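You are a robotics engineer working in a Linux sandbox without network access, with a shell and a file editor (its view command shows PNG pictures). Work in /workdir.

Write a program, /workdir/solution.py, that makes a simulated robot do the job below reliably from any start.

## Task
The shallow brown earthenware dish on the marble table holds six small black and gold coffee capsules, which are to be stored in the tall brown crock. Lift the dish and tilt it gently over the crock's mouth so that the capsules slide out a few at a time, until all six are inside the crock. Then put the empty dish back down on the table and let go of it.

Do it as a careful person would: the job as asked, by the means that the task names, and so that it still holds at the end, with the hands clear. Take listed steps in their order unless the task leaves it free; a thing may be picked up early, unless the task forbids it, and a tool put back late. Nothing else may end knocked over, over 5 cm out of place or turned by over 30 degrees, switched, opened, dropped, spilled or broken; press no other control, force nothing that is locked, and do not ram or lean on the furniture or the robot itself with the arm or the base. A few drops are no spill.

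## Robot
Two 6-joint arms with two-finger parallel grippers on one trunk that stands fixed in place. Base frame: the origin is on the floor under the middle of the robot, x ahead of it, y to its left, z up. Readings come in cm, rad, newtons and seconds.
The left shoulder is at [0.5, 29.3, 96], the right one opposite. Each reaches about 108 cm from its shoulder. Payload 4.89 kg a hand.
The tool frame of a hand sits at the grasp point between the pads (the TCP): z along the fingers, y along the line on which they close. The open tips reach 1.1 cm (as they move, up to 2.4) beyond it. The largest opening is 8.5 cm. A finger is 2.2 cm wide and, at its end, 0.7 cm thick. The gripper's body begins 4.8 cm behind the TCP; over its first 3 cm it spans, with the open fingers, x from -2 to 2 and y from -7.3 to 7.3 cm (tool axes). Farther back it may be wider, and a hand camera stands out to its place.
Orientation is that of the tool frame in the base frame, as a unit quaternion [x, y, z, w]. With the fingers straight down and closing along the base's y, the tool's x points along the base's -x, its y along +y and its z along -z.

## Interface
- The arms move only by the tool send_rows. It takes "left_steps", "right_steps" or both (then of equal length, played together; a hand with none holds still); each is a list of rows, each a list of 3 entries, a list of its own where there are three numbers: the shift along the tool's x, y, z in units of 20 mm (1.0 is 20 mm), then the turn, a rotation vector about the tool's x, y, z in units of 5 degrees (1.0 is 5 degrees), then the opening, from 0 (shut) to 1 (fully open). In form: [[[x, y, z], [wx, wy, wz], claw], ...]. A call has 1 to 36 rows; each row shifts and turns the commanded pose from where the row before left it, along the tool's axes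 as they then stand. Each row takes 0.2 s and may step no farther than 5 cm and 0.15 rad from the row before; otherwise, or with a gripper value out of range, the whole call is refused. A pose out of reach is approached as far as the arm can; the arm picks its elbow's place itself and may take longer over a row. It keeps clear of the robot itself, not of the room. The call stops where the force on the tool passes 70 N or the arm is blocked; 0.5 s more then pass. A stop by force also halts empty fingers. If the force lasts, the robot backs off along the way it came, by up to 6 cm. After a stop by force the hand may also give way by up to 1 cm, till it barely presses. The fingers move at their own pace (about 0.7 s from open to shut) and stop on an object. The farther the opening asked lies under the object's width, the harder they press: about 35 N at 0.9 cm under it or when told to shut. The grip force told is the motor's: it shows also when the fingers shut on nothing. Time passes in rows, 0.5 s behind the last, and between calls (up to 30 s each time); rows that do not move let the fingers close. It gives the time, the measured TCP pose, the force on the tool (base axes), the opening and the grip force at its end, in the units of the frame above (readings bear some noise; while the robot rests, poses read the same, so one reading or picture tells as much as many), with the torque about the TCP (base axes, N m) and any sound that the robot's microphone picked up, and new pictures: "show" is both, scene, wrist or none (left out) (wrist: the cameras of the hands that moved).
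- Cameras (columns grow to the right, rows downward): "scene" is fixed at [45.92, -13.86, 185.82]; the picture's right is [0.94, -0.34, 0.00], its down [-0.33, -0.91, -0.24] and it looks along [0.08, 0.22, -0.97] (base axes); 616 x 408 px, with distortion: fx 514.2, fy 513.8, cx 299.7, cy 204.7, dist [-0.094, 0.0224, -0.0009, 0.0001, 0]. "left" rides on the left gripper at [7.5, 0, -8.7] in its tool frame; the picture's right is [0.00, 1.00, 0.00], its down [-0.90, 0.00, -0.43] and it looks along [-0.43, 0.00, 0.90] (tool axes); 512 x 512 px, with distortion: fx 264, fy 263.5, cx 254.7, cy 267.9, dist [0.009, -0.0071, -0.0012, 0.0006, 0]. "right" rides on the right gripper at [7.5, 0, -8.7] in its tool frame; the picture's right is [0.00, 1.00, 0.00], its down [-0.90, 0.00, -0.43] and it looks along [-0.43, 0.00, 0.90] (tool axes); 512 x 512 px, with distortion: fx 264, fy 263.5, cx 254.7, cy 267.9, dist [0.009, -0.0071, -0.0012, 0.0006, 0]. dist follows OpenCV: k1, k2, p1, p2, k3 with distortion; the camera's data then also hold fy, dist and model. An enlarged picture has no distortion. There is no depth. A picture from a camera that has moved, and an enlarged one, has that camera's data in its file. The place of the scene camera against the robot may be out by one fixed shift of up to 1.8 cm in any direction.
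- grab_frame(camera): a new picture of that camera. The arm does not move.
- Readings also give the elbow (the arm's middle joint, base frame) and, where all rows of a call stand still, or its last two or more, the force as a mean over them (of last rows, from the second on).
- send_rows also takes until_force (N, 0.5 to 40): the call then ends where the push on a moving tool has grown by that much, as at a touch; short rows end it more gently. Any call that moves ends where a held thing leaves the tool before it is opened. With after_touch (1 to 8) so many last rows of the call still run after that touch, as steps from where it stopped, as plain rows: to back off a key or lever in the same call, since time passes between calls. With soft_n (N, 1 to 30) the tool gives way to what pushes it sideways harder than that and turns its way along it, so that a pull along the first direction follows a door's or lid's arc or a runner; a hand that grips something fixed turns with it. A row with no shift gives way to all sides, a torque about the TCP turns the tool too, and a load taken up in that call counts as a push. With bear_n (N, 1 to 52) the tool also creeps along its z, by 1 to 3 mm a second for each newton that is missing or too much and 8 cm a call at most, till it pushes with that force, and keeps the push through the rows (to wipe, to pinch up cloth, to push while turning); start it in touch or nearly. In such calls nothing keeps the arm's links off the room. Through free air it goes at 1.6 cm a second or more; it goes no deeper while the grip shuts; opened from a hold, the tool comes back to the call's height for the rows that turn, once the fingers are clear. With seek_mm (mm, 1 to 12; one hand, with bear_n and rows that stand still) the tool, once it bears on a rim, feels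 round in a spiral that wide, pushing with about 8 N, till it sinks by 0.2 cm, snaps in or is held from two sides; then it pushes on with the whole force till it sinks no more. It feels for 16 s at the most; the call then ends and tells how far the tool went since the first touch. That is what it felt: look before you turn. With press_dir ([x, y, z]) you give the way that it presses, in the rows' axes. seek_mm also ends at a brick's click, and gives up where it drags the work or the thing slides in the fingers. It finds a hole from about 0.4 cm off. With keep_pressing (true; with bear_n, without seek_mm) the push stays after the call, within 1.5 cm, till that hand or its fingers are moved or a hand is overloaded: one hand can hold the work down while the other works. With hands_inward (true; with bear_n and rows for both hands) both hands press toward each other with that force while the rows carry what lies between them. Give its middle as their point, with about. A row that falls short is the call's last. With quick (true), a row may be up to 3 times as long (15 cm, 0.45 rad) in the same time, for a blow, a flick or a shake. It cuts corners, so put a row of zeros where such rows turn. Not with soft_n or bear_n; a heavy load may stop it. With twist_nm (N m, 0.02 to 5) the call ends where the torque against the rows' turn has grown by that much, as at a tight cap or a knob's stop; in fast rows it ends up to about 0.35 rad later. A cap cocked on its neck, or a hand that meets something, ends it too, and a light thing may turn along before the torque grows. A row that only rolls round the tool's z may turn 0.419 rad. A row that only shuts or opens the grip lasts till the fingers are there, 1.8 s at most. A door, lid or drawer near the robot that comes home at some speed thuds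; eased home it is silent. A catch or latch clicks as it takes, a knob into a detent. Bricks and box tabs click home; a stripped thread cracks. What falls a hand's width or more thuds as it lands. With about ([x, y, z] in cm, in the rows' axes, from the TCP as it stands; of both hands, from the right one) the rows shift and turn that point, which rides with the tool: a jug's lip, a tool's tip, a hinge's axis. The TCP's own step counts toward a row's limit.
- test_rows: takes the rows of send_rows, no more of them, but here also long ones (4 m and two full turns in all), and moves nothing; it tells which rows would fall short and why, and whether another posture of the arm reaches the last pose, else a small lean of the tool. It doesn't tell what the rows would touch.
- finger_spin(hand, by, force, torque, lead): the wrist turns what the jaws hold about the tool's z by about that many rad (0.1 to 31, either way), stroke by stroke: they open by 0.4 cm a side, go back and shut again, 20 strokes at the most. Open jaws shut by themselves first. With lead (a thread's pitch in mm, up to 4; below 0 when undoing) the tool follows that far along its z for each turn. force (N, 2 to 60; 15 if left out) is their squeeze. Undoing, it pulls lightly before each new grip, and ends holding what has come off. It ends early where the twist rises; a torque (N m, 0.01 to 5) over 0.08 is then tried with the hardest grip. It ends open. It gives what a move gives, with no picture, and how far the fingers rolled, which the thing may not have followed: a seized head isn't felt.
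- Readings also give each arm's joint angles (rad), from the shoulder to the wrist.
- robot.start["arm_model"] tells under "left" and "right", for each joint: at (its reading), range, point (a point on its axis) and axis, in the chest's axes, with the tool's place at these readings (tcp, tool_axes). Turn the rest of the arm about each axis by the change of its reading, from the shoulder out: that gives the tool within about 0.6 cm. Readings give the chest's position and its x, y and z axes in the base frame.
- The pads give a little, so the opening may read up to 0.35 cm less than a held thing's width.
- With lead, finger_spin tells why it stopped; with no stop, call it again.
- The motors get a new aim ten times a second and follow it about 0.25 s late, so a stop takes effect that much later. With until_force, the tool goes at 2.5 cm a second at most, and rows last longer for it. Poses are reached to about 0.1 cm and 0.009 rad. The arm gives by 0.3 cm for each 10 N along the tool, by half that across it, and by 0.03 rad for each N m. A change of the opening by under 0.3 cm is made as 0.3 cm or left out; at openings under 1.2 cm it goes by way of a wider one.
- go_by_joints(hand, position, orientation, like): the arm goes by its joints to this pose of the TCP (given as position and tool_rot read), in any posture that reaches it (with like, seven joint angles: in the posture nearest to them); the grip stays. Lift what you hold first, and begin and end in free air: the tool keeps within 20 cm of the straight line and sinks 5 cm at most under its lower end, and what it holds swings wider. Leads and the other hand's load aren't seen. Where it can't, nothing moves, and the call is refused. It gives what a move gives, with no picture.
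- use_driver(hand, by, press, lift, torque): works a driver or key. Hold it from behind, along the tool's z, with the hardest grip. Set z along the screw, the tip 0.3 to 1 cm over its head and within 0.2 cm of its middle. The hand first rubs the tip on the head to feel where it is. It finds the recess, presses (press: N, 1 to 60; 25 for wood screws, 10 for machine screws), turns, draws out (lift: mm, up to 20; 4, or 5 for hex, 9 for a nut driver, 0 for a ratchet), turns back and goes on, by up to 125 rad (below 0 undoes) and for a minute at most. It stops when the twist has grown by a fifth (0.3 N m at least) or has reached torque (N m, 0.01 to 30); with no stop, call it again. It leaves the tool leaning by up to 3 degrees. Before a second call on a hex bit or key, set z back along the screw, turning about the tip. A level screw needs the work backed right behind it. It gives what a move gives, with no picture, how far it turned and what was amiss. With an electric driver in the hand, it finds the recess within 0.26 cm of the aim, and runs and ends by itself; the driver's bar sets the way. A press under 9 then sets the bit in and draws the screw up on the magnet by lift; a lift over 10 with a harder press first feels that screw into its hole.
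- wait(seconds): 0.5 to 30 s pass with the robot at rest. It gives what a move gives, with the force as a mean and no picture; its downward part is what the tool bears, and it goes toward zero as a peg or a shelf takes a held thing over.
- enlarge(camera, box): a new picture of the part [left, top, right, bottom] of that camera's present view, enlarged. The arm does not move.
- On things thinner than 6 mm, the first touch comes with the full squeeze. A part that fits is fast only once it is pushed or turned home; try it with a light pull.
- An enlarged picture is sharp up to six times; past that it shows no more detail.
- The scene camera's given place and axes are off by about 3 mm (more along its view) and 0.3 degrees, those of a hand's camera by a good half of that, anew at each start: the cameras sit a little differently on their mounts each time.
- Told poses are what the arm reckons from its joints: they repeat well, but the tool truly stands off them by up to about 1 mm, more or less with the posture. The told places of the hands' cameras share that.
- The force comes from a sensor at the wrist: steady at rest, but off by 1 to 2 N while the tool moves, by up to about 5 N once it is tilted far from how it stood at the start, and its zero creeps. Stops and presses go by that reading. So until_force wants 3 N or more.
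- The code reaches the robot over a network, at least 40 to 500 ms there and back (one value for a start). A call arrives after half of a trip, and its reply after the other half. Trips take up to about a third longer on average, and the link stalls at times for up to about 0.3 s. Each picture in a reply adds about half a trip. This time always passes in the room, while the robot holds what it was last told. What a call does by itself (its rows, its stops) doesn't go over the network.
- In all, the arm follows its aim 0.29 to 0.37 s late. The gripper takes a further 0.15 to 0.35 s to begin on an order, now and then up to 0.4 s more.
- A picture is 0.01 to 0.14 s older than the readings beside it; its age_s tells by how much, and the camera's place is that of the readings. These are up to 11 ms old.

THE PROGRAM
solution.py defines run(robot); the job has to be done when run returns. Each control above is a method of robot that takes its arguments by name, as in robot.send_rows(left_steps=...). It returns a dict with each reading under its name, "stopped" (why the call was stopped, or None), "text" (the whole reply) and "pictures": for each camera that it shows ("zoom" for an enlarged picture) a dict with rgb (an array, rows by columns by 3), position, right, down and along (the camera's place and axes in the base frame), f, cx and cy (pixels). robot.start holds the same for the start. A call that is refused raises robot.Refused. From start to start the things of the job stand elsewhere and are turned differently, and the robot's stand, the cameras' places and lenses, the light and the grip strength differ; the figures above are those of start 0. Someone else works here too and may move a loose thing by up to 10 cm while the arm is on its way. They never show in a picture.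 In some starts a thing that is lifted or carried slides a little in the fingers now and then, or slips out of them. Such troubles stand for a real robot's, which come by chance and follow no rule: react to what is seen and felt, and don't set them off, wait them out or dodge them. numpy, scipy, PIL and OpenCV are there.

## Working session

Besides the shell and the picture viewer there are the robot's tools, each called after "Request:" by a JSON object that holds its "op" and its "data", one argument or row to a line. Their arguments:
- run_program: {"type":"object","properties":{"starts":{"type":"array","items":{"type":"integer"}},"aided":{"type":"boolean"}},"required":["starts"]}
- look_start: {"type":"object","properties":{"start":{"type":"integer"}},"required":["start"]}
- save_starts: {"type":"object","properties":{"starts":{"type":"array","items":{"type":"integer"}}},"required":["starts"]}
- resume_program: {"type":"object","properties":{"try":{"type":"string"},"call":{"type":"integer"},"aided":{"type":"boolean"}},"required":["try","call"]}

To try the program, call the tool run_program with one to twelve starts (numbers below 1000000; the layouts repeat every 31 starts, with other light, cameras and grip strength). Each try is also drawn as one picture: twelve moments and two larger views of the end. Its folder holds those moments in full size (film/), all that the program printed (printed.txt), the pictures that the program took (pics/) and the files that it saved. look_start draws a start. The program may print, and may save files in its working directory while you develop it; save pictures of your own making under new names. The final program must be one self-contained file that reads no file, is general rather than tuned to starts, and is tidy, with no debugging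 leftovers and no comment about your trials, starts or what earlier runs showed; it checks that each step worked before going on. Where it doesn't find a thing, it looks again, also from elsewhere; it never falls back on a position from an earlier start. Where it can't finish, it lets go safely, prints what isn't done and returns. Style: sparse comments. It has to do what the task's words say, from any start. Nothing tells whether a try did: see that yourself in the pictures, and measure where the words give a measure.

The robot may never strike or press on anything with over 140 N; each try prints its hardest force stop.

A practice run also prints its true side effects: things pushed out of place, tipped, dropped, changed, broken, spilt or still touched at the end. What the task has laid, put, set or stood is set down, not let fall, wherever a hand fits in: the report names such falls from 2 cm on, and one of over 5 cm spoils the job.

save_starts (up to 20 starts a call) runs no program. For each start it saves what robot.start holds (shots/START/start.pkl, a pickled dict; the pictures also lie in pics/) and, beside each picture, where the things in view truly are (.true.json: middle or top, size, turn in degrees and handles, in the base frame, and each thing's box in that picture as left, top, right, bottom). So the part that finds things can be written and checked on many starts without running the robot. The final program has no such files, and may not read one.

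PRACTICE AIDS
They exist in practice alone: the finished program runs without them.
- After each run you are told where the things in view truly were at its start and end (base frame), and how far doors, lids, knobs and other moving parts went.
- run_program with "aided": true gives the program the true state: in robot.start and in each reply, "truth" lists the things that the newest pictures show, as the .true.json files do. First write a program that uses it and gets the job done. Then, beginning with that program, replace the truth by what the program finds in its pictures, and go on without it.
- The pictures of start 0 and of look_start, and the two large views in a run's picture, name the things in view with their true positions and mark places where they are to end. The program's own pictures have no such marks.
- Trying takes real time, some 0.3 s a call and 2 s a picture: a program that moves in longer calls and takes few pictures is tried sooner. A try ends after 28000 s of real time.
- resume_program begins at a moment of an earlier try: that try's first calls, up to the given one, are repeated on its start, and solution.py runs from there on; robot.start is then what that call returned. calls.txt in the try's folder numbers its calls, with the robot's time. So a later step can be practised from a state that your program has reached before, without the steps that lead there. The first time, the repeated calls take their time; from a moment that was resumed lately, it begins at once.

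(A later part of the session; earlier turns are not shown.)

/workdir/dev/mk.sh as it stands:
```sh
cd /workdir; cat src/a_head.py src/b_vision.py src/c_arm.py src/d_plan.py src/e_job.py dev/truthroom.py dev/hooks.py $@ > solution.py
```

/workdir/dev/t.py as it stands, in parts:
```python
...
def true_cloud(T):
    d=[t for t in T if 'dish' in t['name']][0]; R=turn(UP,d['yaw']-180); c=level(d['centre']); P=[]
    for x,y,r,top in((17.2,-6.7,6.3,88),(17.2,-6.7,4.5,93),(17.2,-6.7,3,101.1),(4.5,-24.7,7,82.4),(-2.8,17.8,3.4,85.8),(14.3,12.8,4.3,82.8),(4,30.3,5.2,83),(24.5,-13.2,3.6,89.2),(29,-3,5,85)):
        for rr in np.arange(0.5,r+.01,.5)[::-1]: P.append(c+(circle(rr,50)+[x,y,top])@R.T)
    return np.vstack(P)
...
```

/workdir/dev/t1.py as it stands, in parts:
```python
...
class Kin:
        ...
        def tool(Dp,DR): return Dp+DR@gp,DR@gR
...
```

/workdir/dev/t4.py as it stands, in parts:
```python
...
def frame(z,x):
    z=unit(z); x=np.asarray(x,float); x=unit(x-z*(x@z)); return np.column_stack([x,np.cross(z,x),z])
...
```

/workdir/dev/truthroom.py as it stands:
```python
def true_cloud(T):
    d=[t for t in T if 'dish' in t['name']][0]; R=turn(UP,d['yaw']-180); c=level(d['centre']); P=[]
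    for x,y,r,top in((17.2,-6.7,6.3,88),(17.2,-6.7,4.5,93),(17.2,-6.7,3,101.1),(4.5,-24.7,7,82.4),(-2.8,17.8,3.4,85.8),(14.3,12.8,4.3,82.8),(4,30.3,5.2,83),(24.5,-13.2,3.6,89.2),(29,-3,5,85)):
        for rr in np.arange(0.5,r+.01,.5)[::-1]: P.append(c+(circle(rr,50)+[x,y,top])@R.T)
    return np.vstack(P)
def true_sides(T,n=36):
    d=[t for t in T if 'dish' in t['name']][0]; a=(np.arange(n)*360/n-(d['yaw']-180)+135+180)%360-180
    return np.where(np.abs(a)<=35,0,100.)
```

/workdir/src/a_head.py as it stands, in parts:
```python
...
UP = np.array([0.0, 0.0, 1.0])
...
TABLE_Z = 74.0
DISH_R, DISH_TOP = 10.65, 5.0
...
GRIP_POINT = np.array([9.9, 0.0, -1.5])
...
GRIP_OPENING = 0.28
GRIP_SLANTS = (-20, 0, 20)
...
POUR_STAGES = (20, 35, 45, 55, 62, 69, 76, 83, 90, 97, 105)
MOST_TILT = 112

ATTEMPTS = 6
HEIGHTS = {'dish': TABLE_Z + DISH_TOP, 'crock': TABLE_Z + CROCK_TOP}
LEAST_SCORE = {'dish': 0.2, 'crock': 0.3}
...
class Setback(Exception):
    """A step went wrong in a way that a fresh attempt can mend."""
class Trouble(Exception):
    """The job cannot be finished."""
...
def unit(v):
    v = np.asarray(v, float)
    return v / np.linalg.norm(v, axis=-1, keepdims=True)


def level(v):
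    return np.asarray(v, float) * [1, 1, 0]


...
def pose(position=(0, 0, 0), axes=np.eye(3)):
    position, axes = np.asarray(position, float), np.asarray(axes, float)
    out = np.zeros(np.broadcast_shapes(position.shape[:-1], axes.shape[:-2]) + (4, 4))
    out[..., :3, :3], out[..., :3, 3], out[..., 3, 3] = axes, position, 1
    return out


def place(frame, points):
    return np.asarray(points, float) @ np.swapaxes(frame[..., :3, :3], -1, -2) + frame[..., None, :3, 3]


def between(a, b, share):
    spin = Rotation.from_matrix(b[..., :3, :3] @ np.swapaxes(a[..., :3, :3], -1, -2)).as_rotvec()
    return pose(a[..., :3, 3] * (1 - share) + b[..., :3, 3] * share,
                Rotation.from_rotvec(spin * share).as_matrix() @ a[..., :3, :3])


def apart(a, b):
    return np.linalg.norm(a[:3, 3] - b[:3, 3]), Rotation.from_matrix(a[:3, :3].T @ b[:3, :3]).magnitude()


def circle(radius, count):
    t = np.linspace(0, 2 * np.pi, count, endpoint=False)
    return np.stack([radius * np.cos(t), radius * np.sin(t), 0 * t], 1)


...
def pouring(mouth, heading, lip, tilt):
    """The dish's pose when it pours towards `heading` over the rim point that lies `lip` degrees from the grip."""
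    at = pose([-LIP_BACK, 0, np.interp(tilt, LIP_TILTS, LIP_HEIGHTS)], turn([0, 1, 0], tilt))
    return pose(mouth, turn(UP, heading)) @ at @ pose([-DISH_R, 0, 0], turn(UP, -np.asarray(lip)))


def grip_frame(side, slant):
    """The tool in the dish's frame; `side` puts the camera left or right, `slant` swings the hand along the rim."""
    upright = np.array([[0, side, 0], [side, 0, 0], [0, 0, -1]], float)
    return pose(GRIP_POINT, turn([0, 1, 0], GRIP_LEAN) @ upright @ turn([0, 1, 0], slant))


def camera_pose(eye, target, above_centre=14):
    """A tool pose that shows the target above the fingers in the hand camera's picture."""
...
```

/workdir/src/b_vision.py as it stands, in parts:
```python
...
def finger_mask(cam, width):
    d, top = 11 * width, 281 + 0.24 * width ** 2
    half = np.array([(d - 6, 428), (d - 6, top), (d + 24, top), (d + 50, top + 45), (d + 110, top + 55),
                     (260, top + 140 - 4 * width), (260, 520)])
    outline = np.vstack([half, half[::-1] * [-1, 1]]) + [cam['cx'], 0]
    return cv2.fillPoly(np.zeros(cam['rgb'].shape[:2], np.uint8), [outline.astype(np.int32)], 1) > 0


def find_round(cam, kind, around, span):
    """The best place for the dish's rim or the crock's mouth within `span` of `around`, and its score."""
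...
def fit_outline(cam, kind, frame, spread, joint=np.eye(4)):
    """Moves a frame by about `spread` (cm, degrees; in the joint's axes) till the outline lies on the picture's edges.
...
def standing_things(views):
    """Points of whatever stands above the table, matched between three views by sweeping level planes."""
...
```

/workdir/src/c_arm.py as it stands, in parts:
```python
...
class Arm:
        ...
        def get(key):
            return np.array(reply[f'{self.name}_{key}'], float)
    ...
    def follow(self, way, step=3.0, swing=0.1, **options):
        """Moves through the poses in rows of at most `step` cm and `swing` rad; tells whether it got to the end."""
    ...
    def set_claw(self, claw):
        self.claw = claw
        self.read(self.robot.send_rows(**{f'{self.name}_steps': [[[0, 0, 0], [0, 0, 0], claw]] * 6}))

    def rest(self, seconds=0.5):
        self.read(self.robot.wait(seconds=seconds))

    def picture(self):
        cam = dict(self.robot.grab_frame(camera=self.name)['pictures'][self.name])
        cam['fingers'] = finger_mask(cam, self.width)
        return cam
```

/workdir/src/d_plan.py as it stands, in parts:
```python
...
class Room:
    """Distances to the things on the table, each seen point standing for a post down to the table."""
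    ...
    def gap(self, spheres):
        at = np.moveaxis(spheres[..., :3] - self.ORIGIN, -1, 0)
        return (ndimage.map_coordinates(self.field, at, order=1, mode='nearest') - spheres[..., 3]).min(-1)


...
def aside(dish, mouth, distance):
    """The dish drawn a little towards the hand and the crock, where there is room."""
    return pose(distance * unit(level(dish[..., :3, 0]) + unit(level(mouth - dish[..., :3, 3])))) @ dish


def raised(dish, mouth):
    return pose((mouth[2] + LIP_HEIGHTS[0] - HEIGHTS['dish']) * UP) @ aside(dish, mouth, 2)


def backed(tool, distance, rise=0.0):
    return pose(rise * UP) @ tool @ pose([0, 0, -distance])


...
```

```bash
cd /workdir && cat > src/e_job.py <<'EOF'


# ---------------------------------------------------------------- the job

class Job:
    def __init__(self, robot):
        self.robot = robot
        self.arms = [Arm(robot, 'left'), Arm(robot, 'right')]
        self.arm = self.grip = None
        self.places, self.failed_sides, self.trail = {}, [], []

    def other(self):
        return self.arms[self.arm is self.arms[0]]

    def scene(self):
        return self.robot.grab_frame(camera='scene')['pictures']['scene']

    def move(self, way, **options):
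        if not self.arm.follow(way, **options):
            raise Setback('the arm was stopped on its way')

    def park(self, arm):
        """Takes an arm out of the way, with its camera on the table."""
        spot = camera_pose([26, np.sign(arm.base[1]) * 56, 142], [80, 0, 90], 0)
        arm.claw = 1.0
        if apart(arm.tool, spot)[0] > 1 and not arm.follow([spot], step=4):
            raise Setback('an arm could not be parked')

    def use(self, arm):
        self.arm = arm
        self.park(self.other())

    # ------------------------------------------------------------ looking

    def ahead(self, target):
        return unit(unit(level(target - self.arm.base)) + [1, 0, 0])

    def look(self, target, back):
        """A picture of the target from above and `back` cm short of it, or as near to there as the arm gets."""
        self.use(min(self.arms, key=lambda arm: np.linalg.norm(arm.base - target) - 20 * (arm is self.arm)))
        spots = [camera_pose(level(target - (back + more) * self.ahead(target)) + EYE_Z * UP, target)
                 for more in range(0, 41, 4)]
        self.arm.claw = 1.0
        self.move([next(filter(self.arm.reaches, spots), spots[-1])], step=4)
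        return self.arm.picture()

    def overviews(self):
        yield self.scene()
        for arm in self.arms:
            self.park(arm)
        yield self.scene()
        for y, x in itertools.product((22, -22), (62, 92)):
            yield self.look(np.array([x, y, TABLE_Z]), 20)

    def guesses(self, kind):
        if kind in self.places:
            yield self.places[kind]
        for cam in self.overviews():
            rough, score = find_round(cam, kind, np.array([70, 0, HEIGHTS[kind]]), 60)
            if score > LEAST_SCORE[kind]:
                yield rough

    def search(self, kind, back):
        """Finds the dish or the crock and gives the close picture that confirms its place."""
        for rough in self.guesses(kind):
            view = self.look(rough, back)
            found = locate(view, kind, rough, 14)
            if found is not None:
                self.places[kind] = found
                return view
        raise Trouble(f'the {kind} was not found')

    def survey(self, view):
        """Adds two views to that of the dish and maps what stands about."""
        views, centre = [view], self.places['dish']
        for side in (7, -7):
            offset = side * np.cross(UP, self.ahead(centre)) - 10 * self.ahead(centre)
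            self.move([camera_pose(view['position'] + offset, centre)], step=4)
            views.append(self.arm.picture())
        self.search('crock', 4)
        self.room = Room(standing_things(views), centre, self.places['crock'])

    def check_crock(self):
        for cam, tolerance in ((self.other().picture(), 1.8), (self.scene(), 3.2)):
            seen = locate(cam, 'crock', self.places['crock'], 12)
            if seen is not None:
                if np.linalg.norm(seen - self.places['crock']) > tolerance:
                    raise Setback('the crock has been moved')
                return

    # ------------------------------------------------------------ handling

    def take(self):
        centre, mouth = self.places['dish'], self.places['crock']
        arm, self.home, hold = plan_grip(self.arms, centre, mouth, self.room, self.failed_sides)
        self.use(arm)
        arm.claw = GRIP_OPENING
        self.move([backed(self.home @ hold, 8, 18)])
        try:
            self.move([backed(self.home @ hold, 8)], until_force=8)
            seen = locate(arm.picture(), 'dish', centre, 12)
            if seen is None or np.linalg.norm(seen - centre) > 1.5:
                raise Setback('the dish is no longer where it was seen')
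            self.home[:3, 3] = seen
            if not arm.follow(self.entry(self.home @ hold), step=0.5, until_force=8):
                self.failed_sides.append(self.home[:3, 0])
                raise Setback('the fingers met something on their way to the rim')
            arm.set_claw(0.0)
            if not 0.55 < arm.width < 1.7:
                raise Setback('the fingers did not close on the rim')
        except Setback:
            self.let_go()
            raise
        self.grip = Grip(arm, hold)

    def entry(self, tool):
        """The way onto the rim, nearer the dish's middle at first so that the inner finger clears it."""
        inward = pose(-0.45 * self.home[:3, 0])
        return [inward @ backed(tool, 5), inward @ backed(tool, 2.8), tool]

    def let_go(self):
        arm, self.grip = self.arm, None
        arm.set_claw(GRIP_OPENING if arm.claw else max(GRIP_OPENING, (arm.width + 1.3) / 8.5))
        clear = backed(arm.tool, 8)
        arm.follow(self.entry(arm.tool)[1::-1] + [clear], step=0.5, until_force=8)
        arm.follow([backed(clear, 0, 18)])

    def carry(self, way, **options):
        """Takes the dish through these poses and notes those it passed; tells whether it got to the end."""
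        done = self.arm.follow([dish @ self.grip.hold for dish in way], **options)
        nearest = np.argmin([np.dot(apart(self.grip.dish(), dish), [1, 20]) for dish in way])
        self.trail += way[:nearest + done]
        self.watch_dish()
        return done

    def watch_dish(self):
        if not self.grip.follow_dish():
            self.let_go()
            raise Setback('the dish has slipped out of the fingers')

    def lift(self, wary):
        top = raised(self.home, self.places['crock'])
        for share, force in ((0.13, 15), (0.55, 6), (1, 6)):
            way = [between(self.home, top, share) @ self.grip.hold]
            done = self.arm.follow(way, step=0.5, swing=0.02, until_force=force)
            self.watch_dish()
            if not done:
                self.failed_sides.append(self.home[:3, 0])
                raise Setback('the dish caught on something')
            if wary and self.grip.has_slipped():
                raise Setback('the dish has slipped in the fingers')
        self.trail = [top]

    def pour(self, wary):
        mouth, top = self.places['crock'], self.trail[0]
        cost, heading, lip = np.ravel(judge_pours(self.arm, self.arm.joints[None], top[None], self.grip.hold[None],
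                                                  self.room, mouth))
        if cost >= 100:
            self.failed_sides.append(self.home[:3, 0])
            raise Setback('the arm cannot pour with this hold')
        if wary:
            self.check_crock()
        way = [between(top, pouring(mouth, heading, lip, 0), share) for share in np.linspace(0.1, 1, 10)]
        if not self.carry(way, step=0.5, swing=0.03, until_force=6):
            raise Setback('the dish met something on its way to the crock')
        if wary:
            self.check_crock()

        def tilt_to(goal):
            for rise in (self.rise, self.rise + 0.8, self.rise + 1.6):
                now = np.degrees(np.arccos(min(1, self.grip.dish()[2, 2])))
                tilts = np.linspace(now, goal, int(abs(goal - now)) + 2)[1:]
                if rise > self.rise:
                    self.arm.follow([backed(self.arm.tool, 0, 0.8)], step=0.4)
                self.rise = rise
                if self.carry([pouring(mouth + rise * UP, heading, lip, t) for t in tilts], until_force=4):
                    return
            raise Setback('the dish keeps touching the crock')

        self.rise = 0
        for goal in POUR_STAGES:
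            tilt_to(goal)
        for _ in range(2):
            self.arm.rest(1)
            if not holds_capsules(self.arm.picture(), self.grip.dish()):
                break
            tilt_to(85)
            tilt_to(MOST_TILT)

    def put_back(self):
        arm, mouth = self.arm, self.places['crock']
        if self.trail:
            way, self.trail = [pose(2 * UP) @ dish for dish in self.trail[::-3] + self.trail[:1]], []
            arm.follow([backed(arm.tool, 0, 2)], step=0.5)
            for part in np.array_split(way, -(-len(way) // 16)):
                self.watch_dish()
                arm.follow([dish @ self.grip.hold for dish in part], step=1.5, swing=0.06)
        for distance in (0.5, 1.3, 2.1, 3.0):
            if self.set_down(aside(self.home, mouth, distance)):
                return self.let_go()
            arm.follow([backed(arm.tool, 0, 2)], step=0.5)
        raise Trouble('the dish could not be set down, so it is still in the hand')

    def set_down(self, spot):
        """Lowers the dish onto the spot and tells whether it stands there."""
        def height():
            return (place(self.grip.dish(), [GRIP_POINT]) - place(spot, [GRIP_POINT]))[0, 2]

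        for rise in (11, 3):
            if height() > rise + 1:
                self.watch_dish()
                if not self.arm.follow([backed(self.grip.landing(spot), 0, rise)], step=0.5, swing=0.03, until_force=5):
                    break
        self.watch_dish()
        for force in (4, 8, 12):
            if height() > 7:
                break
            self.arm.follow([backed(self.grip.landing(spot), 0, -1.5)], step=0.25, swing=0.02, until_force=force)
            if height() < 0.7:
                return True
        return False

    def do(self):
        for attempt in range(ATTEMPTS + 1):
            try:
                view = self.search('dish', 18)
                if not holds_capsules(view, pose(self.places['dish'])):
                    return self.search('crock', 4)
                if attempt < ATTEMPTS:
                    self.survey(view)
                    self.take()
                    self.lift(wary=attempt < ATTEMPTS - 2)
                    self.pour(wary=attempt < ATTEMPTS - 2)
                    self.put_back()
            except Setback as setback:
                print(f'Starting over: {setback}.')
                self.finish_safely()
        raise Trouble('capsules may still be in the dish')

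    def finish_safely(self):
        try:
            if self.grip:
                self.put_back()
        except Setback as setback:
            print(f'Also, {setback}.')


def run(robot):
    job = Job(robot)
    try:
        job.do()
        print('Done: the dish is empty and back on the table.')
    except (Trouble, robot.Refused) as trouble:
        print(f'Not done: {trouble}.')
EOF
cat >> src/c_arm.py <<'EOF'


class Grip:
    """Keeps track of how the dish sits in the fingers; `hold` is the tool's pose in the dish's frame."""

    def __init__(self, arm, hold):
        self.arm, self.planned, self.hold = arm, hold, hold
        self.first_width, self.width, self.support = arm.width, None, 0

    def dish(self):
        return self.arm.tool @ np.linalg.inv(self.hold)

    def follow_dish(self):
        """Refits the hold to a new picture; tells whether the dish is still between the fingers."""
        arm = self.arm
        if arm.width < 0.25:
            arm.rest()
            if arm.width < 0.25:
                return False
        cam, dish = arm.picture(), np.linalg.inv(self.hold)
        rim = place(dish, circle(DISH_R, 720))
        pinch = rim[np.argmin(np.abs(rim[:, 0]) + (np.linalg.norm(rim, axis=1) > 8))]

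        # The rim lies against the inner pad, and the dish can do little but turn about it.
        if self.width is None:
            shift = np.sign(dish[1, 3]) * (arm.width / 2 - 0.35) - pinch[1]
            spread = [0, 0.15, 0.2, 3, 3, 4]
        else:
            shift = np.sign(dish[1, 3]) * (arm.width - self.width) / 2
            change = np.clip(abs(arm.width - self.width) - 0.06, 0, 0.4)
            spread = [0, 0.03, 0, 2.5, 2, 1.5] + change * np.array([0, 0.2, 2.5, 15, 8, 5])
        old, joint = arm.tool @ pose([0, shift, 0]) @ dish, arm.tool @ pose(pinch + [0, shift, 0])
        new, support, before = fit_outline(cam, 'dish', old, spread, joint)
        if support < 0.8 * self.support:
            wider = fit_outline(cam, 'dish', old, [0, 0.1, 0.8, 10, 6, 4], joint)
            if wider[1] > support + 0.01:
                new, support = wider[:2]
        if self.width is not None and support < before + 0.01:
            new = old
        self.hold, self.width, self.support = np.linalg.inv(new) @ arm.tool, arm.width, support
        return True

    def has_slipped(self):
        shift, spin = apart(self.hold, self.planned)
        return shift > 1.3 or spin > 0.2 or self.arm.width > self.first_width + 0.3 or self.arm.width < 0.55

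    def landing(self, spot):
        """The tool's pose for the dish on this spot; the hand leans only a little to make up for a sag."""
        spin = apart(self.hold, self.planned)[1]
        return spot @ between(self.planned, self.hold, 0.2 / max(spin, 0.2))
EOF
sed -i 's/^ATTEMPTS = 6/ATTEMPTS = 6\nEYE_Z = 133/' src/a_head.py
cat > dev/hooks.py <<'EOF'

import pickle
np.set_printoptions(precision=2,suppress=True,linewidth=220,legacy='1.25')
LAST={}; REC=[]
def log(*a):
    with open('log.txt','a') as f: print(*a,file=f)
def G(n): return [t for t in LAST['r'].get('truth',[]) if n in t['name']]
def note(tag,cam=None):
    job=LAST['job']; s='%5.1f %s'%(LAST.get('t',0),tag); a=job.arm; g=job.grip
    s+=' g%.0f w%.2f F%s'%(LAST['q'][a.name+'_gripper_force'],a.width,np.array(LAST['q'][a.name+'_wrist_force']))
    if G('dish'):
        d=G('dish')[0]
        if g is not None:
            D=g.dish(); c=D[:3,3]-2.15*D[:3,2]; sh,sp=apart(g.hold,g.planned)
            s+=' sup%.2f slip%.1f/%.0f err%s tilt %.0f/%d'%(g.support,sh,np.degrees(sp),c-d['centre'],np.degrees(np.arccos(min(1,D[2,2]))),d['tilt'])
            s+=' inhand%s'%place(np.linalg.inv(a.tool),[d['centre']])[0].round(1)
        else: s+=' dish%s t%d'%(d['centre'],d['tilt'])
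    if G('crock') and job.trail:
        C=np.array(G('crock')[0]['centre']); P=[np.array(t['centre'])-C-[0,0,10.1] for t in G('capsule')]
        s+=' in %d/%d'%(sum(np.hypot(*p[:2])<8.5 and p[2]<-5 for p in P),len(P))
    log(s)
    if cam is not None: REC.append((tag,cam,a.tool.copy(),None if g is None else g.hold.copy(),LAST['r'].get('truth'),a.width))
class Spy:
    def __init__(s,robot): s._r=robot; s.start=robot.start; s.Refused=robot.Refused; LAST['r']=LAST['q']=robot.start
    def __getattr__(s,n):
        f=getattr(s._r,n)
        def call(**k):
            r=f(**k); LAST['t']=r.get('time',LAST.get('t',0))
            if r.get('truth'): LAST['r']=r
            if 'left_wrist_force' in r: LAST['q']=r
            if r.get('pictures'): LAST['cam']=list(r['pictures'].values())[0]; LAST['camname']=list(r['pictures'])[0]
            if r.get('stopped'): log('   STOPPED',r['stopped'])
            for l in r['text'].split('\n'):
                if l.startswith('heard'): log('   ',l)
            return r
        return call
def _wrap(cls,name,before=None,after=None):
    f=getattr(cls,name)
    def g(self,*a,**k):
        if before: before(self,*a)
        r=f(self,*a,**k)
        if after: after(self,r)
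        return r
    setattr(cls,name,g)
_wrap(Job,'__init__',after=lambda s,r:LAST.update(job=s))
_wrap(Grip,'follow_dish',after=lambda s,r:note('track',dict(LAST['cam'],fingers=finger_mask(LAST['cam'],s.arm.width))))
_wrap(Job,'take',after=lambda s,r:note('shut'))
_wrap(Job,'let_go',before=lambda s:note('open'),after=lambda s,r:note('free'))
_wrap(Job,'put_back',before=lambda s:log('put_back'))
_locate=locate
def locate(cam,kind,around,span):
    r=_locate(cam,kind,around,span); rough,score=find_round(cam,kind,around,span); fr,sup,_=fit_outline(cam,kind,pose(rough),[.5,.5,0,0,0,0])
    log('%5.1f locate'%LAST.get('t',0),LAST['camname'],kind,'score %.2f sup %.2f'%(score,sup),'NONE' if r is None else '',(fr[:3,3]-G(kind)[0]['centre'])[:2] if G(kind) else fr[:3,3]); return r
_holds=holds_capsules
def holds_capsules(cam,dish):
    r=_holds(cam,dish); log('      holds',r); return r
def check_crock(self):
    for f in (self.other().picture,self.scene):
        cam=f(); locate(cam,'crock',self.places['crock'],12); REC.append(('watch',cam,self.places['crock'],None,LAST['r'].get('truth'),0))
Job.check_crock=check_crock
_plan=plan_grip
def plan_grip(arms,centre,mouth,room,failed):
    arm,home,hold=_plan(arms,centre,mouth,room,failed); s='plan %s g%.0f'%(arm.name,np.degrees(np.arctan2(home[1,0],home[0,0]))%360)
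    s+=' '+str([(a,b) for a in(-1,1) for b in GRIP_SLANTS if np.allclose(grip_frame(a,b),hold)])
    if G('dish'):
        tr=Room.__new__(Room); pts=true_cloud(G('dish')); tops=np.zeros(Room.SHAPE[:2]); c=np.round(pts-Room.ORIGIN).astype(int); np.maximum.at(tops,(c[:,0],c[:,1]),c[:,2])
        tr.field=ndimage.distance_transform_edt(~((np.arange(56)<=tops[...,None])&(tops[...,None]>0)))
        h=np.hstack([place(home@hold,Arm.HAND[:,:3]),Arm.HAND[:,3:]])
        s+=' rel%.0f gap seen %.1f true %.1f'%((np.degrees(np.arctan2(home[1,0],home[0,0]))-G('dish')[0]['yaw']+180)%360,room.gap(h),tr.gap(h))
    log(s); return arm,home,hold
_jp=judge_pours
def judge_pours(arm,joints,*a):
    r=_jp(arm,joints,*a)
    if LAST['job'].grip: log('pour',np.ravel(r))
    return r
_run=run
def run(robot):
    try: _run(Spy(robot))
    finally: pickle.dump(REC,open('rec.pkl','wb'))
EOF
bash dev/mk.sh && python3 -c "import solution"
```

```text
(no output)
```

Request:
{"op": "run_program", "data": {
  "starts": [10,13,29],
  "aided": true
}}

```text
start 10: the program ran to its end; ended at 149 s after 72 calls; force stops 0; side effects: none; picture: runs/015_start10/film.png
truly, at the start (base frame, cm): earthenware dish middle [75.0, 0.0, 76.9], turned 180.0 degrees; salting crock middle [54.0, 14.8, 84.3], turned 180.0 degrees; coffee capsule middle [80.0, -2.5, 76.5], turned 101.0 degrees; coffee capsule middle [76.6, -5.0, 76.5], turned 129.0 degrees; coffee capsule middle [80.6, 1.6, 76.5], turned 177.0 degrees; coffee capsule middle [71.0, 0.0, 76.5], turned 180.0 degrees; coffee capsule middle [75.0, 4.0, 76.5], turned 180.0 degrees; coffee capsule middle [75.0, 0.0, 76.5], turned 180.0 degrees
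truly, at the end (base frame, cm): earthenware dish middle [74.5, -0.3, 76.9], turned 180.0 degrees; salting crock middle [54.0, 14.8, 84.3], turned 180.0 degrees; coffee capsule middle [53.1, 19.0, 76.3], turned 172.0 degrees; coffee capsule middle [50.3, 17.0, 76.3], turned -177.0 degrees; coffee capsule middle [51.1, 10.9, 76.3], turned 25.0 degrees; coffee capsule middle [54.2, 10.8, 76.2], turned 56.0 degrees; coffee capsule middle [52.1, 13.6, 76.4], turned 22.0 degrees; coffee capsule middle [57.8, 15.0, 76.4], turned -118.0 degrees
Done: the dish is empty and back on the table.

start 13: the program ran to its end; ended at 180 s after 89 calls; force stops 0; side effects: none; picture: runs/015_start13/film.png
truly, at the start (base frame, cm): earthenware dish middle [76.8, 6.8, 76.9], turned 0.0 degrees; salting crock middle [97.9, -7.9, 84.3], turned 0.0 degrees; coffee capsule middle [71.8, 9.3, 76.5], turned -79.0 degrees; coffee capsule middle [75.2, 11.8, 76.5], turned -51.0 degrees; coffee capsule middle [71.2, 5.2, 76.5], turned -3.0 degrees; coffee capsule middle [80.8, 6.8, 76.5], turned 0.0 degrees; coffee capsule middle [76.8, 2.8, 76.5], turned 0.0 degrees; coffee capsule middle [76.8, 6.8, 76.5], turned 0.0 degrees
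truly, at the end (base frame, cm): earthenware dish middle [76.9, 6.4, 76.9], turned 0.0 degrees; salting crock middle [97.9, -7.9, 84.3], turned 0.0 degrees; coffee capsule middle [97.1, -3.7, 76.3], turned -137.0 degrees; coffee capsule middle [94.6, -5.1, 76.4], turned 145.0 degrees; coffee capsule middle [96.4, -12.0, 76.3], turned 42.0 degrees; coffee capsule middle [102.6, -7.7, 76.3], turned 45.0 degrees; coffee capsule middle [99.1, -9.1, 76.3], turned 131.0 degrees; coffee capsule middle [100.9, -12.0, 76.3], turned 126.0 degrees
Starting over: the fingers met something on their way to the rim.
Done: the dish is empty and back on the table.

start 29: the program ran to its end; ended at 168 s after 76 calls; force stops 0; side effects: none; picture: runs/015_start29/film.png
truly, at the start (base frame, cm): earthenware dish middle [96.9, 2.5, 76.9], turned -135.0 degrees; salting crock middle [71.6, -2.0, 84.3], turned -135.0 degrees; coffee capsule middle [102.2, 4.3, 76.5], turned 146.0 degrees; coffee capsule middle [101.6, 0.1, 76.5], turned 174.0 degrees; coffee capsule middle [99.8, 7.6, 76.5], turned -138.0 degrees; coffee capsule middle [94.1, -0.3, 76.5], turned -135.0 degrees; coffee capsule middle [94.1, 5.3, 76.5], turned -135.0 degrees; coffee capsule middle [96.9, 2.5, 76.5], turned -135.0 degrees
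truly, at the end (base frame, cm): earthenware dish middle [96.7, 1.9, 76.9], turned -134.0 degrees; salting crock middle [71.6, -2.0, 84.3], turned -135.0 degrees; coffee capsule middle [68.6, -5.7, 76.2], turned -13.0 degrees; coffee capsule middle [72.1, -6.6, 76.3], turned -50.0 degrees; coffee capsule middle [67.5, -1.6, 76.3], turned -15.0 degrees; coffee capsule middle [76.4, -0.9, 76.3], turned 112.0 degrees; coffee capsule middle [71.6, -2.2, 76.4], turned 137.0 degrees; coffee capsule middle [72.8, 3.0, 76.3], turned -73.0 degrees
Done: the dish is empty and back on the table.
```

```bash
cd /workdir && for s in 10 13 29; do echo == $s; cut -c1-190 runs/015_start$s/log.txt; done
```

```text
== 10
  5.4 locate right dish score 0.55 sup 0.76  [ 0.27 -0.15]
      holds True
 12.5 locate right crock score 0.78 sup 0.90  [ 0.26 -0.12]
plan right g250 [(-1, 0)] rel250 gap seen 3.8 true 3.5
 29.5 locate right dish score 0.39 sup 0.66  [ 0.22 -0.09]
 37.2 shut g25 w0.96 F[-0.4  0.9  2.3] sup0.00 slip0.0/0 err[-0.4   0.37 -0.26] tilt 1/2 inhand[-0.5  7.6  6. ]
 39.3 track g26 w0.96 F[-0.2  0.7 -5.5] sup0.54 slip0.2/5 err[ 0.2  -0.09  0.06] tilt 3/3 inhand[-0.5  7.7  5.9]
 44.7 track g26 w0.96 F[-0.6  1.  -5.7] sup0.53 slip0.3/5 err[ 0.22 -0.04  0.1 ] tilt 1/1 inhand[-0.5  7.6  5.9]
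 50.2 track g25 w0.96 F[ 0.4  1.1 -6. ] sup0.50 slip0.2/5 err[ 0.13 -0.12  0.04] tilt 0/0 inhand[-0.5  7.7  5.9]
pour [  1.3 175.  240. ]
 50.2 locate left crock score 0.71 sup 0.88  [-0.27  0.04]
 50.2 locate scene crock score 0.80 sup 0.86  [ 1.22 -1.17]
 59.5 track g26 w0.96 F[ 1.3  0.2 -5.6] sup0.53 slip0.2/4 err[0.16 0.05 0.09] tilt 1/0 inhand[-0.5  7.6  6. ] in 0/6
 59.5 locate left crock score 0.70 sup 0.88  [-0.25 -0.05]
 59.5 locate scene crock score 0.49 sup 0.58  [ 1.19 -1.15]
 66.0 track g26 w0.96 F[ 0.2  0.5 -5.8] sup0.46 slip0.2/4 err[0.14 0.08 0.18] tilt 20/20 inhand[-0.5  7.7  6. ] in 0/6
 70.4 track g26 w0.96 F[-0.2  1.1 -5.4] sup0.42 slip0.2/4 err[0.05 0.08 0.15] tilt 35/35 inhand[-0.5  7.6  5.9] in 0/6
 74.0 track g26 w0.96 F[-0.5  1.6 -5.6] sup0.43 slip0.2/4 err[0.02 0.07 0.15] tilt 45/44 inhand[-0.5  7.7  6. ] in 0/6
 77.6 track g25 w0.96 F[-0.9  1.2 -5.2] sup0.43 slip0.2/4 err[-0.01  0.16  0.15] tilt 55/55 inhand[-0.4  7.6  5.9] in 0/6
 81.3 track g26 w0.96 F[-1.2  2.  -5.4] sup0.44 slip0.2/4 err[-0.02  0.11  0.2 ] tilt 62/62 inhand[-0.4  7.7  6. ] in 0/6
    heard: thud, thud, thud
 84.3 track g26 w0.96 F[-1.2  1.7 -4.5] sup0.44 slip0.2/4 err[-0.05  0.11  0.17] tilt 69/69 inhand[-0.4  7.7  5.9] in 3/6
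 87.3 track g26 w0.96 F[-1.3  1.8 -5.1] sup0.45 slip0.2/4 err[-0.04  0.12  0.19] tilt 76/76 inhand[-0.4  7.7  5.9] in 3/6
    heard: thud, thud
 90.0 track g26 w0.96 F[-1.6  1.7 -4.4] sup0.43 slip0.2/4 err[-0.13  0.15  0.12] tilt 83/83 inhand[-0.4  7.6  5.9] in 6/6
 92.8 track g26 w0.96 F[-2.3  2.  -5. ] sup0.41 slip0.2/4 err[-0.13  0.1   0.07] tilt 90/90 inhand[-0.5  7.7  5.9] in 6/6
 95.8 track g26 w0.96 F[-2.1  2.  -4.8] sup0.46 slip0.2/4 err[-0.11  0.14  0.13] tilt 97/97 inhand[-0.4  7.7  5.9] in 6/6
 98.8 track g26 w0.96 F[-1.7  2.5 -4.7] sup0.46 slip0.2/4 err[-0.12  0.15  0.11] tilt 105/105 inhand[-0.4  7.7  5.9] in 6/6
      holds False
put_back
103.1 track g26 w0.96 F[-2.1  2.4 -5.4] sup0.46 slip0.2/5 err[-0.17  0.14  0.11] tilt 105/105 inhand[-0.4  7.7  5.9]
107.4 track g25 w0.96 F[-2.3  1.7 -4. ] sup0.45 slip0.2/4 err[-0.01  0.09  0.2 ] tilt 68/68 inhand[-0.4  7.7  5.9]
111.6 track g26 w0.96 F[-1.1  1.1 -4.1] sup0.44 slip0.2/4 err[0.08 0.11 0.09] tilt 29/29 inhand[-0.5  7.6  5.9]
117.9 track g26 w0.96 F[-0.3  1.3 -4.6] sup0.52 slip0.2/5 err[ 0.2  -0.1   0.07] tilt 0/0 inhand[-0.5  7.7  5.9]
124.9 track g26 w0.96 F[-0.2  1.2 -4.5] sup0.49 slip0.3/4 err[ 0.14 -0.02  0.13] tilt 1/0 inhand[-0.5  7.6  6. ]
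129.4 track g26 w0.99 F[-0.6  0.8 -4.6] sup0.51 slip0.3/4 err[ 0.2   0.01 -0.08] tilt 3/3 inhand[-0.5  7.3  6.1]
   STOPPED stopped in row 15 (right hand): the force on the tool changed by as much as was asked; the commanded pose now lies on the row's line, as far along as the tool got
133.7 open g26 w0.96 F[-0.4  1.4 -2. ] sup0.51 slip0.3/4 err[ 0.14  0.06 -0.26] tilt 0/0 inhand[-0.6  7.4  6. ]
143.6 free g0 w2.43 F[-1.   1.2 -0.9] dish[74.5, -0.3, 76.9] t0
146.1 locate right dish score 0.34 sup 0.75  [ 0.26 -0.14]
      holds False
148.8 locate right crock score 0.77 sup 0.91  [ 0.28 -0.13]
== 13
  5.3 locate left dish score 0.61 sup 0.74  [0.4  0.16]
      holds True
 10.9 locate left crock score 0.86 sup 0.87  [0.35 0.11]
plan right g240 [(-1, 20)] rel60 gap seen 1.0 true 0.4
 32.6 locate right dish score 0.45 sup 0.60  [ 0.03 -0.12]
   STOPPED stopped in row 10 (right hand): the force on the tool changed by as much as was asked; the commanded pose now lies on the row's line, as far along as the tool got
 35.7 open g0 w2.35 F[-0.9  0.4  2.2] dish[76.8, 6.8, 76.9] t0
 43.7 free g0 w2.35 F[0.5 0.6 0.1] dish[76.8, 6.8, 76.9] t0
 46.4 locate right dish score 0.56 sup 0.70  [ 0.02 -0.2 ]
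      holds True
 52.0 locate right crock score 0.79 sup 0.83  [-0.32 -0.48]
plan right g210 [(1, 20)] rel30 gap seen 0.9 true 0.1
 67.9 locate right dish score 0.44 sup 0.61  [ 0.34 -0.02]
 74.9 shut g32 w1.23 F[ 1.3 -2.1 -0.1] sup0.00 slip0.0/0 err[ 0.38 -0.15 -0.2 ] tilt 0/0 inhand[-2.4 -7.5  5.6]
 76.9 track g32 w1.23 F[ 0.8 -2.1 -4.8] sup0.48 slip0.1/2 err[ 0.25 -0.03 -0.02] tilt 1/1 inhand[-2.6 -7.5  5.6]
 81.7 track g32 w1.23 F[ 1.3 -2.4 -5. ] sup0.48 slip0.1/2 err[ 0.31 -0.02  0.04] tilt 0/0 inhand[-2.6 -7.4  5.6]
 86.9 track g32 w1.23 F[ 1.  -2.  -5.2] sup0.46 slip0.1/2 err[ 0.22 -0.06  0.03] tilt 0/0 inhand[-2.6 -7.5  5.7]
pour [  3.38 -75.    90.  ]
 86.9 locate left crock score 0.17 sup 0.51 NONE [0.19 0.02]
 86.9 locate scene crock score 0.82 sup 0.86  [ 0.35 -1.25]
 97.2 track g31 w1.23 F[ 1.  -2.4 -4.7] sup0.45 slip0.1/2 err[ 0.21 -0.03  0.06] tilt 1/1 inhand[-2.6 -7.4  5.7] in 0/6
 97.2 locate left crock score 0.09 sup 0.33 NONE [4.5  6.42]
 97.2 locate scene crock score 0.41 sup 0.51  [ 0.38 -1.37]
102.8 track g32 w1.23 F[ 1.2 -1.8 -4.4] sup0.52 slip0.1/2 err[ 0.27 -0.06  0.01] tilt 19/20 inhand[-2.5 -7.4  5.7] in 0/6
107.1 track g32 w1.23 F[ 1.2 -1.1 -5. ] sup0.52 slip0.1/2 err[ 0.27 -0.1   0.01] tilt 35/35 inhand[-2.5 -7.4  5.7] in 0/6
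110.3 track g32 w1.23 F[ 0.7 -1.  -4.7] sup0.51 slip0.2/1 err[ 0.24 -0.2  -0.07] tilt 45/46 inhand[-2.5 -7.4  5.8] in 0/6
113.3 track g31 w1.23 F[ 2.1  0.1 -4.9] sup0.52 slip0.2/4 err[ 0.22 -0.2   0.01] tilt 54/54 inhand[-1.6 -7.5  6. ] in 0/6
116.1 track g31 w1.23 F[ 0.3 -1.2 -4.8] sup0.46 slip0.2/4 err[ 0.3  -0.13 -0.11] tilt 61/62 inhand[-1.6 -7.5  5.9] in 0/6
118.8 track g31 w1.21 F[ 0.7 -0.9 -4.8] sup0.46 slip0.2/5 err[ 0.31 -0.23 -0.06] tilt 68/69 inhand[-1.5 -7.5  5.9] in 0/6
121.4 track g32 w1.21 F[ 0.1 -0.8 -4.1] sup0.39 slip0.2/5 err[ 0.28 -0.13  0.02] tilt 76/76 inhand[-1.4 -7.6  5.9] in 2/6
    heard: thud, thud, thud, thud
124.2 track g32 w1.21 F[ 0.6 -0.7 -3.9] sup0.49 slip0.2/5 err[ 0.28 -0.14 -0.02] tilt 83/84 inhand[-1.4 -7.6  5.9] in 6/6
126.5 track g32 w1.21 F[ 0.  -0.8 -3.9] sup0.52 slip0.2/5 err[ 0.25 -0.16 -0.1 ] tilt 90/90 inhand[-1.4 -7.6  5.9] in 6/6
128.9 track g32 w1.21 F[ 0.  -1.1 -4. ] sup0.48 slip0.2/5 err[ 0.3  -0.1  -0.05] tilt 97/97 inhand[-1.3 -7.6  5.8] in 6/6
132.4 track g32 w1.21 F[ 0.1 -1.4 -4.4] sup0.52 slip0.2/5 err[ 0.28 -0.08 -0.06] tilt 105/105 inhand[-1.3 -7.6  5.8] in 6/6
      holds False
put_back
136.8 track g32 w1.21 F[-0.1 -1.5 -4.5] sup0.50 slip0.2/5 err[ 0.23 -0.11 -0.06] tilt 105/105 inhand[-1.3 -7.7  5.9]
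140.6 track g32 w1.21 F[ 0.5 -1.5 -3.7] sup0.46 slip0.2/6 err[ 0.34 -0.15 -0.16] tilt 68/68 inhand[-1.4 -7.6  5.8]
144.3 track g32 w1.21 F[ 1.4 -1.8 -4.1] sup0.52 slip0.2/5 err[ 0.34 -0.08  0.05] tilt 29/30 inhand[-1.5 -7.6  5.8]
150.1 track g32 w1.21 F[ 2.  -1.6 -4.3] sup0.47 slip0.2/5 err[ 0.26 -0.01  0.02] tilt 1/0 inhand[-1.7 -7.6  5.8]
156.8 track g32 w1.21 F[ 1.5 -1.9 -3.9] sup0.47 slip0.2/5 err[ 0.33 -0.01  0.02] tilt 0/1 inhand[-1.6 -7.5  5.8]
160.9 track g32 w1.21 F[ 1.1 -1.5 -4.4] sup0.46 slip0.2/5 err[ 0.22 -0.01  0.03] tilt 0/0 inhand[-1.6 -7.6  5.9]
   STOPPED stopped in row 14 (right hand): the force on the tool changed by as much as was asked; the commanded pose now lies on the row's line, as far along as the tool got
164.6 open g32 w1.21 F[ 1.3 -1.7 -2.4] sup0.46 slip0.2/5 err[ 0.33 -0.1   0.08] tilt 0/1 inhand[-1.7 -7.5  5.8]
172.9 free g0 w2.55 F[ 1.5 -2.2  0. ] dish[76.9, 6.4, 76.9] t0
177.4 locate right dish score 0.35 sup 0.69  [-0.06 -0.25]
      holds False
180.0 locate right crock score 0.79 sup 0.84  [-0.25 -0.43]
== 29
  6.1 locate left dish score 0.36 sup 0.66  [ 0.2  -0.17]
      holds True
 12.7 locate left crock score 0.77 sup 0.83  [0.09 0.11]
plan right g250 [(1, 0)] rel205 gap seen 7.0 true 9.9
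 35.5 locate right dish score 0.32 sup 0.60  [0.16 0.18]
 42.6 shut g33 w1.16 F[ 0.9 -0.1 -3.3] sup0.00 slip0.0/0 err[ 0.97 -0.12 -0.06] tilt 0/0 inhand[-0.9 -7.5  6.2]
 44.6 track g34 w1.16 F[ 0.3 -0.2 -8. ] sup0.49 slip0.1/6 err[0.03 0.16 0.  ] tilt 1/1 inhand[-1.  -7.5  6.2]
 50.4 track g34 w1.16 F[ 0.2  0.2 -7.6] sup0.45 slip0.1/6 err[0.03 0.24 0.03] tilt 0/1 inhand[-1.1 -7.4  6.2]
 55.7 track g34 w1.16 F[ 0.1  0.3 -7.9] sup0.46 slip0.1/7 err[-0.05  0.27  0.06] tilt 0/1 inhand[-1.1 -7.4  6.2]
pour [  0.52 -50.   150.  ]
 55.7 locate left crock score 0.63 sup 0.86  [ 0.75 -0.7 ]
 55.7 locate scene crock score 0.77 sup 0.83  [-1.    0.19]
 77.4 track g34 w1.09 F[-1.2 -0.9 -1.4] sup0.46 slip0.0/8 err[ 0.24 -0.03 -0.05] tilt 3/3 inhand[-1.2 -7.2  6.3] in 0/6
 77.4 locate left crock score 0.07 sup 0.38 NONE [-2.39 -1.37]
 77.4 locate scene crock score 0.35 sup 0.58  [-0.93  0.15]
 83.1 track g34 w1.09 F[-0.3 -1.  -4.1] sup0.50 slip0.0/7 err[ 0.15 -0.15 -0.11] tilt 20/20 inhand[-1.2 -7.2  6.3] in 0/6
 87.3 track g34 w1.09 F[-0.2 -0.3 -6.1] sup0.48 slip0.0/7 err[ 0.16 -0.04 -0.1 ] tilt 35/35 inhand[-1.1 -7.3  6.3] in 0/6
 90.8 track g34 w1.09 F[ 0.2  0.2 -6.6] sup0.47 slip0.0/7 err[ 0.13 -0.05 -0.11] tilt 45/45 inhand[-1.2 -7.3  6.4] in 0/6
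 94.0 track g34 w1.09 F[ 0.4  0.8 -8.1] sup0.43 slip0.0/7 err[ 0.14  0.05 -0.2 ] tilt 55/55 inhand[-1.1 -7.3  6.2] in 0/6
 97.7 track g34 w1.09 F[ 1.3  1.1 -8.5] sup0.42 slip0.0/7 err[ 0.14  0.06 -0.12] tilt 62/62 inhand[-1.1 -7.3  6.3] in 0/6
100.4 track g34 w1.09 F[ 1.1  1.5 -9.5] sup0.38 slip0.0/7 err[ 0.14  0.09 -0.19] tilt 69/69 inhand[-1.1 -7.3  6.2] in 0/6
103.0 track g34 w1.09 F[ 1.2  2.1 -9.7] sup0.44 slip0.1/7 err[ 0.11  0.02 -0.13] tilt 76/76 inhand[-1.1 -7.4  6.3] in 0/6
105.7 track g34 w1.09 F[  0.9   2.2 -10. ] sup0.45 slip0.1/7 err[ 0.02  0.03 -0.25] tilt 83/83 inhand[-1.1 -7.3  6.3] in 0/6
    heard: thud, thud, thud, thud
108.2 track g34 w1.09 F[  0.8   3.1 -10.2] sup0.45 slip0.1/7 err[ 0.05  0.11 -0.19] tilt 90/90 inhand[-1.  -7.4  6.3] in 6/6
110.8 track g34 w1.09 F[  1.4   3.2 -10.6] sup0.52 slip0.1/7 err[ 0.05  0.1  -0.25] tilt 97/97 inhand[-1.1 -7.3  6.2] in 6/6
113.7 track g34 w1.09 F[  1.3   3.5 -10.9] sup0.50 slip0.1/7 err[ 0.02  0.16 -0.21] tilt 105/105 inhand[-1.  -7.4  6.2] in 6/6
      holds False
put_back
117.6 track g34 w1.09 F[  1.5   3.7 -11.1] sup0.52 slip0.1/7 err[ 0.02  0.07 -0.31] tilt 105/105 inhand[-1.1 -7.3  6.3]
121.5 track g34 w1.09 F[ 1.5  0.8 -9.5] sup0.47 slip0.1/6 err[ 0.14  0.03 -0.28] tilt 69/69 inhand[-1.  -7.3  6.2]
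125.5 track g34 w1.09 F[-0.2 -0.8 -4.1] sup0.46 slip0.1/6 err[ 0.19 -0.16 -0.14] tilt 29/29 inhand[-1.1 -7.3  6.3]
136.0 track g34 w0.99 F[-0.3  0.1 -7.7] sup0.41 slip0.1/7 err[ 0.02  0.38 -0.1 ] tilt 3/4 inhand[-0.6 -7.3  6.1]
142.8 track g34 w0.99 F[ 0.   0.1 -7.6] sup0.43 slip0.1/8 err[-0.07  0.41 -0.05] tilt 1/1 inhand[-0.4 -7.3  6.2]
147.1 track g34 w0.99 F[ 0.3  0.  -7.8] sup0.43 slip0.1/8 err[ 0.02  0.46 -0.14] tilt 0/1 inhand[-0.5 -7.3  6. ]
   STOPPED stopped in row 15 (right hand): the force on the tool changed by as much as was asked; the commanded pose now lies on the row's line, as far along as the tool got
151.1 open g34 w0.99 F[ 0.6 -0.5 -5.8] sup0.43 slip0.1/8 err[-0.05  0.36 -0.12] tilt 1/0 inhand[-0.5 -7.4  6.1]
159.7 free g0 w2.38 F[ 0.6  0.3 -3.7] dish[96.7, 1.9, 76.9] t0
165.4 locate right dish score 0.27 sup 0.64  [ 0.05 -0.44]
      holds False
167.3 locate right crock score 0.84 sup 0.86  [ 0.02 -0.05]
```

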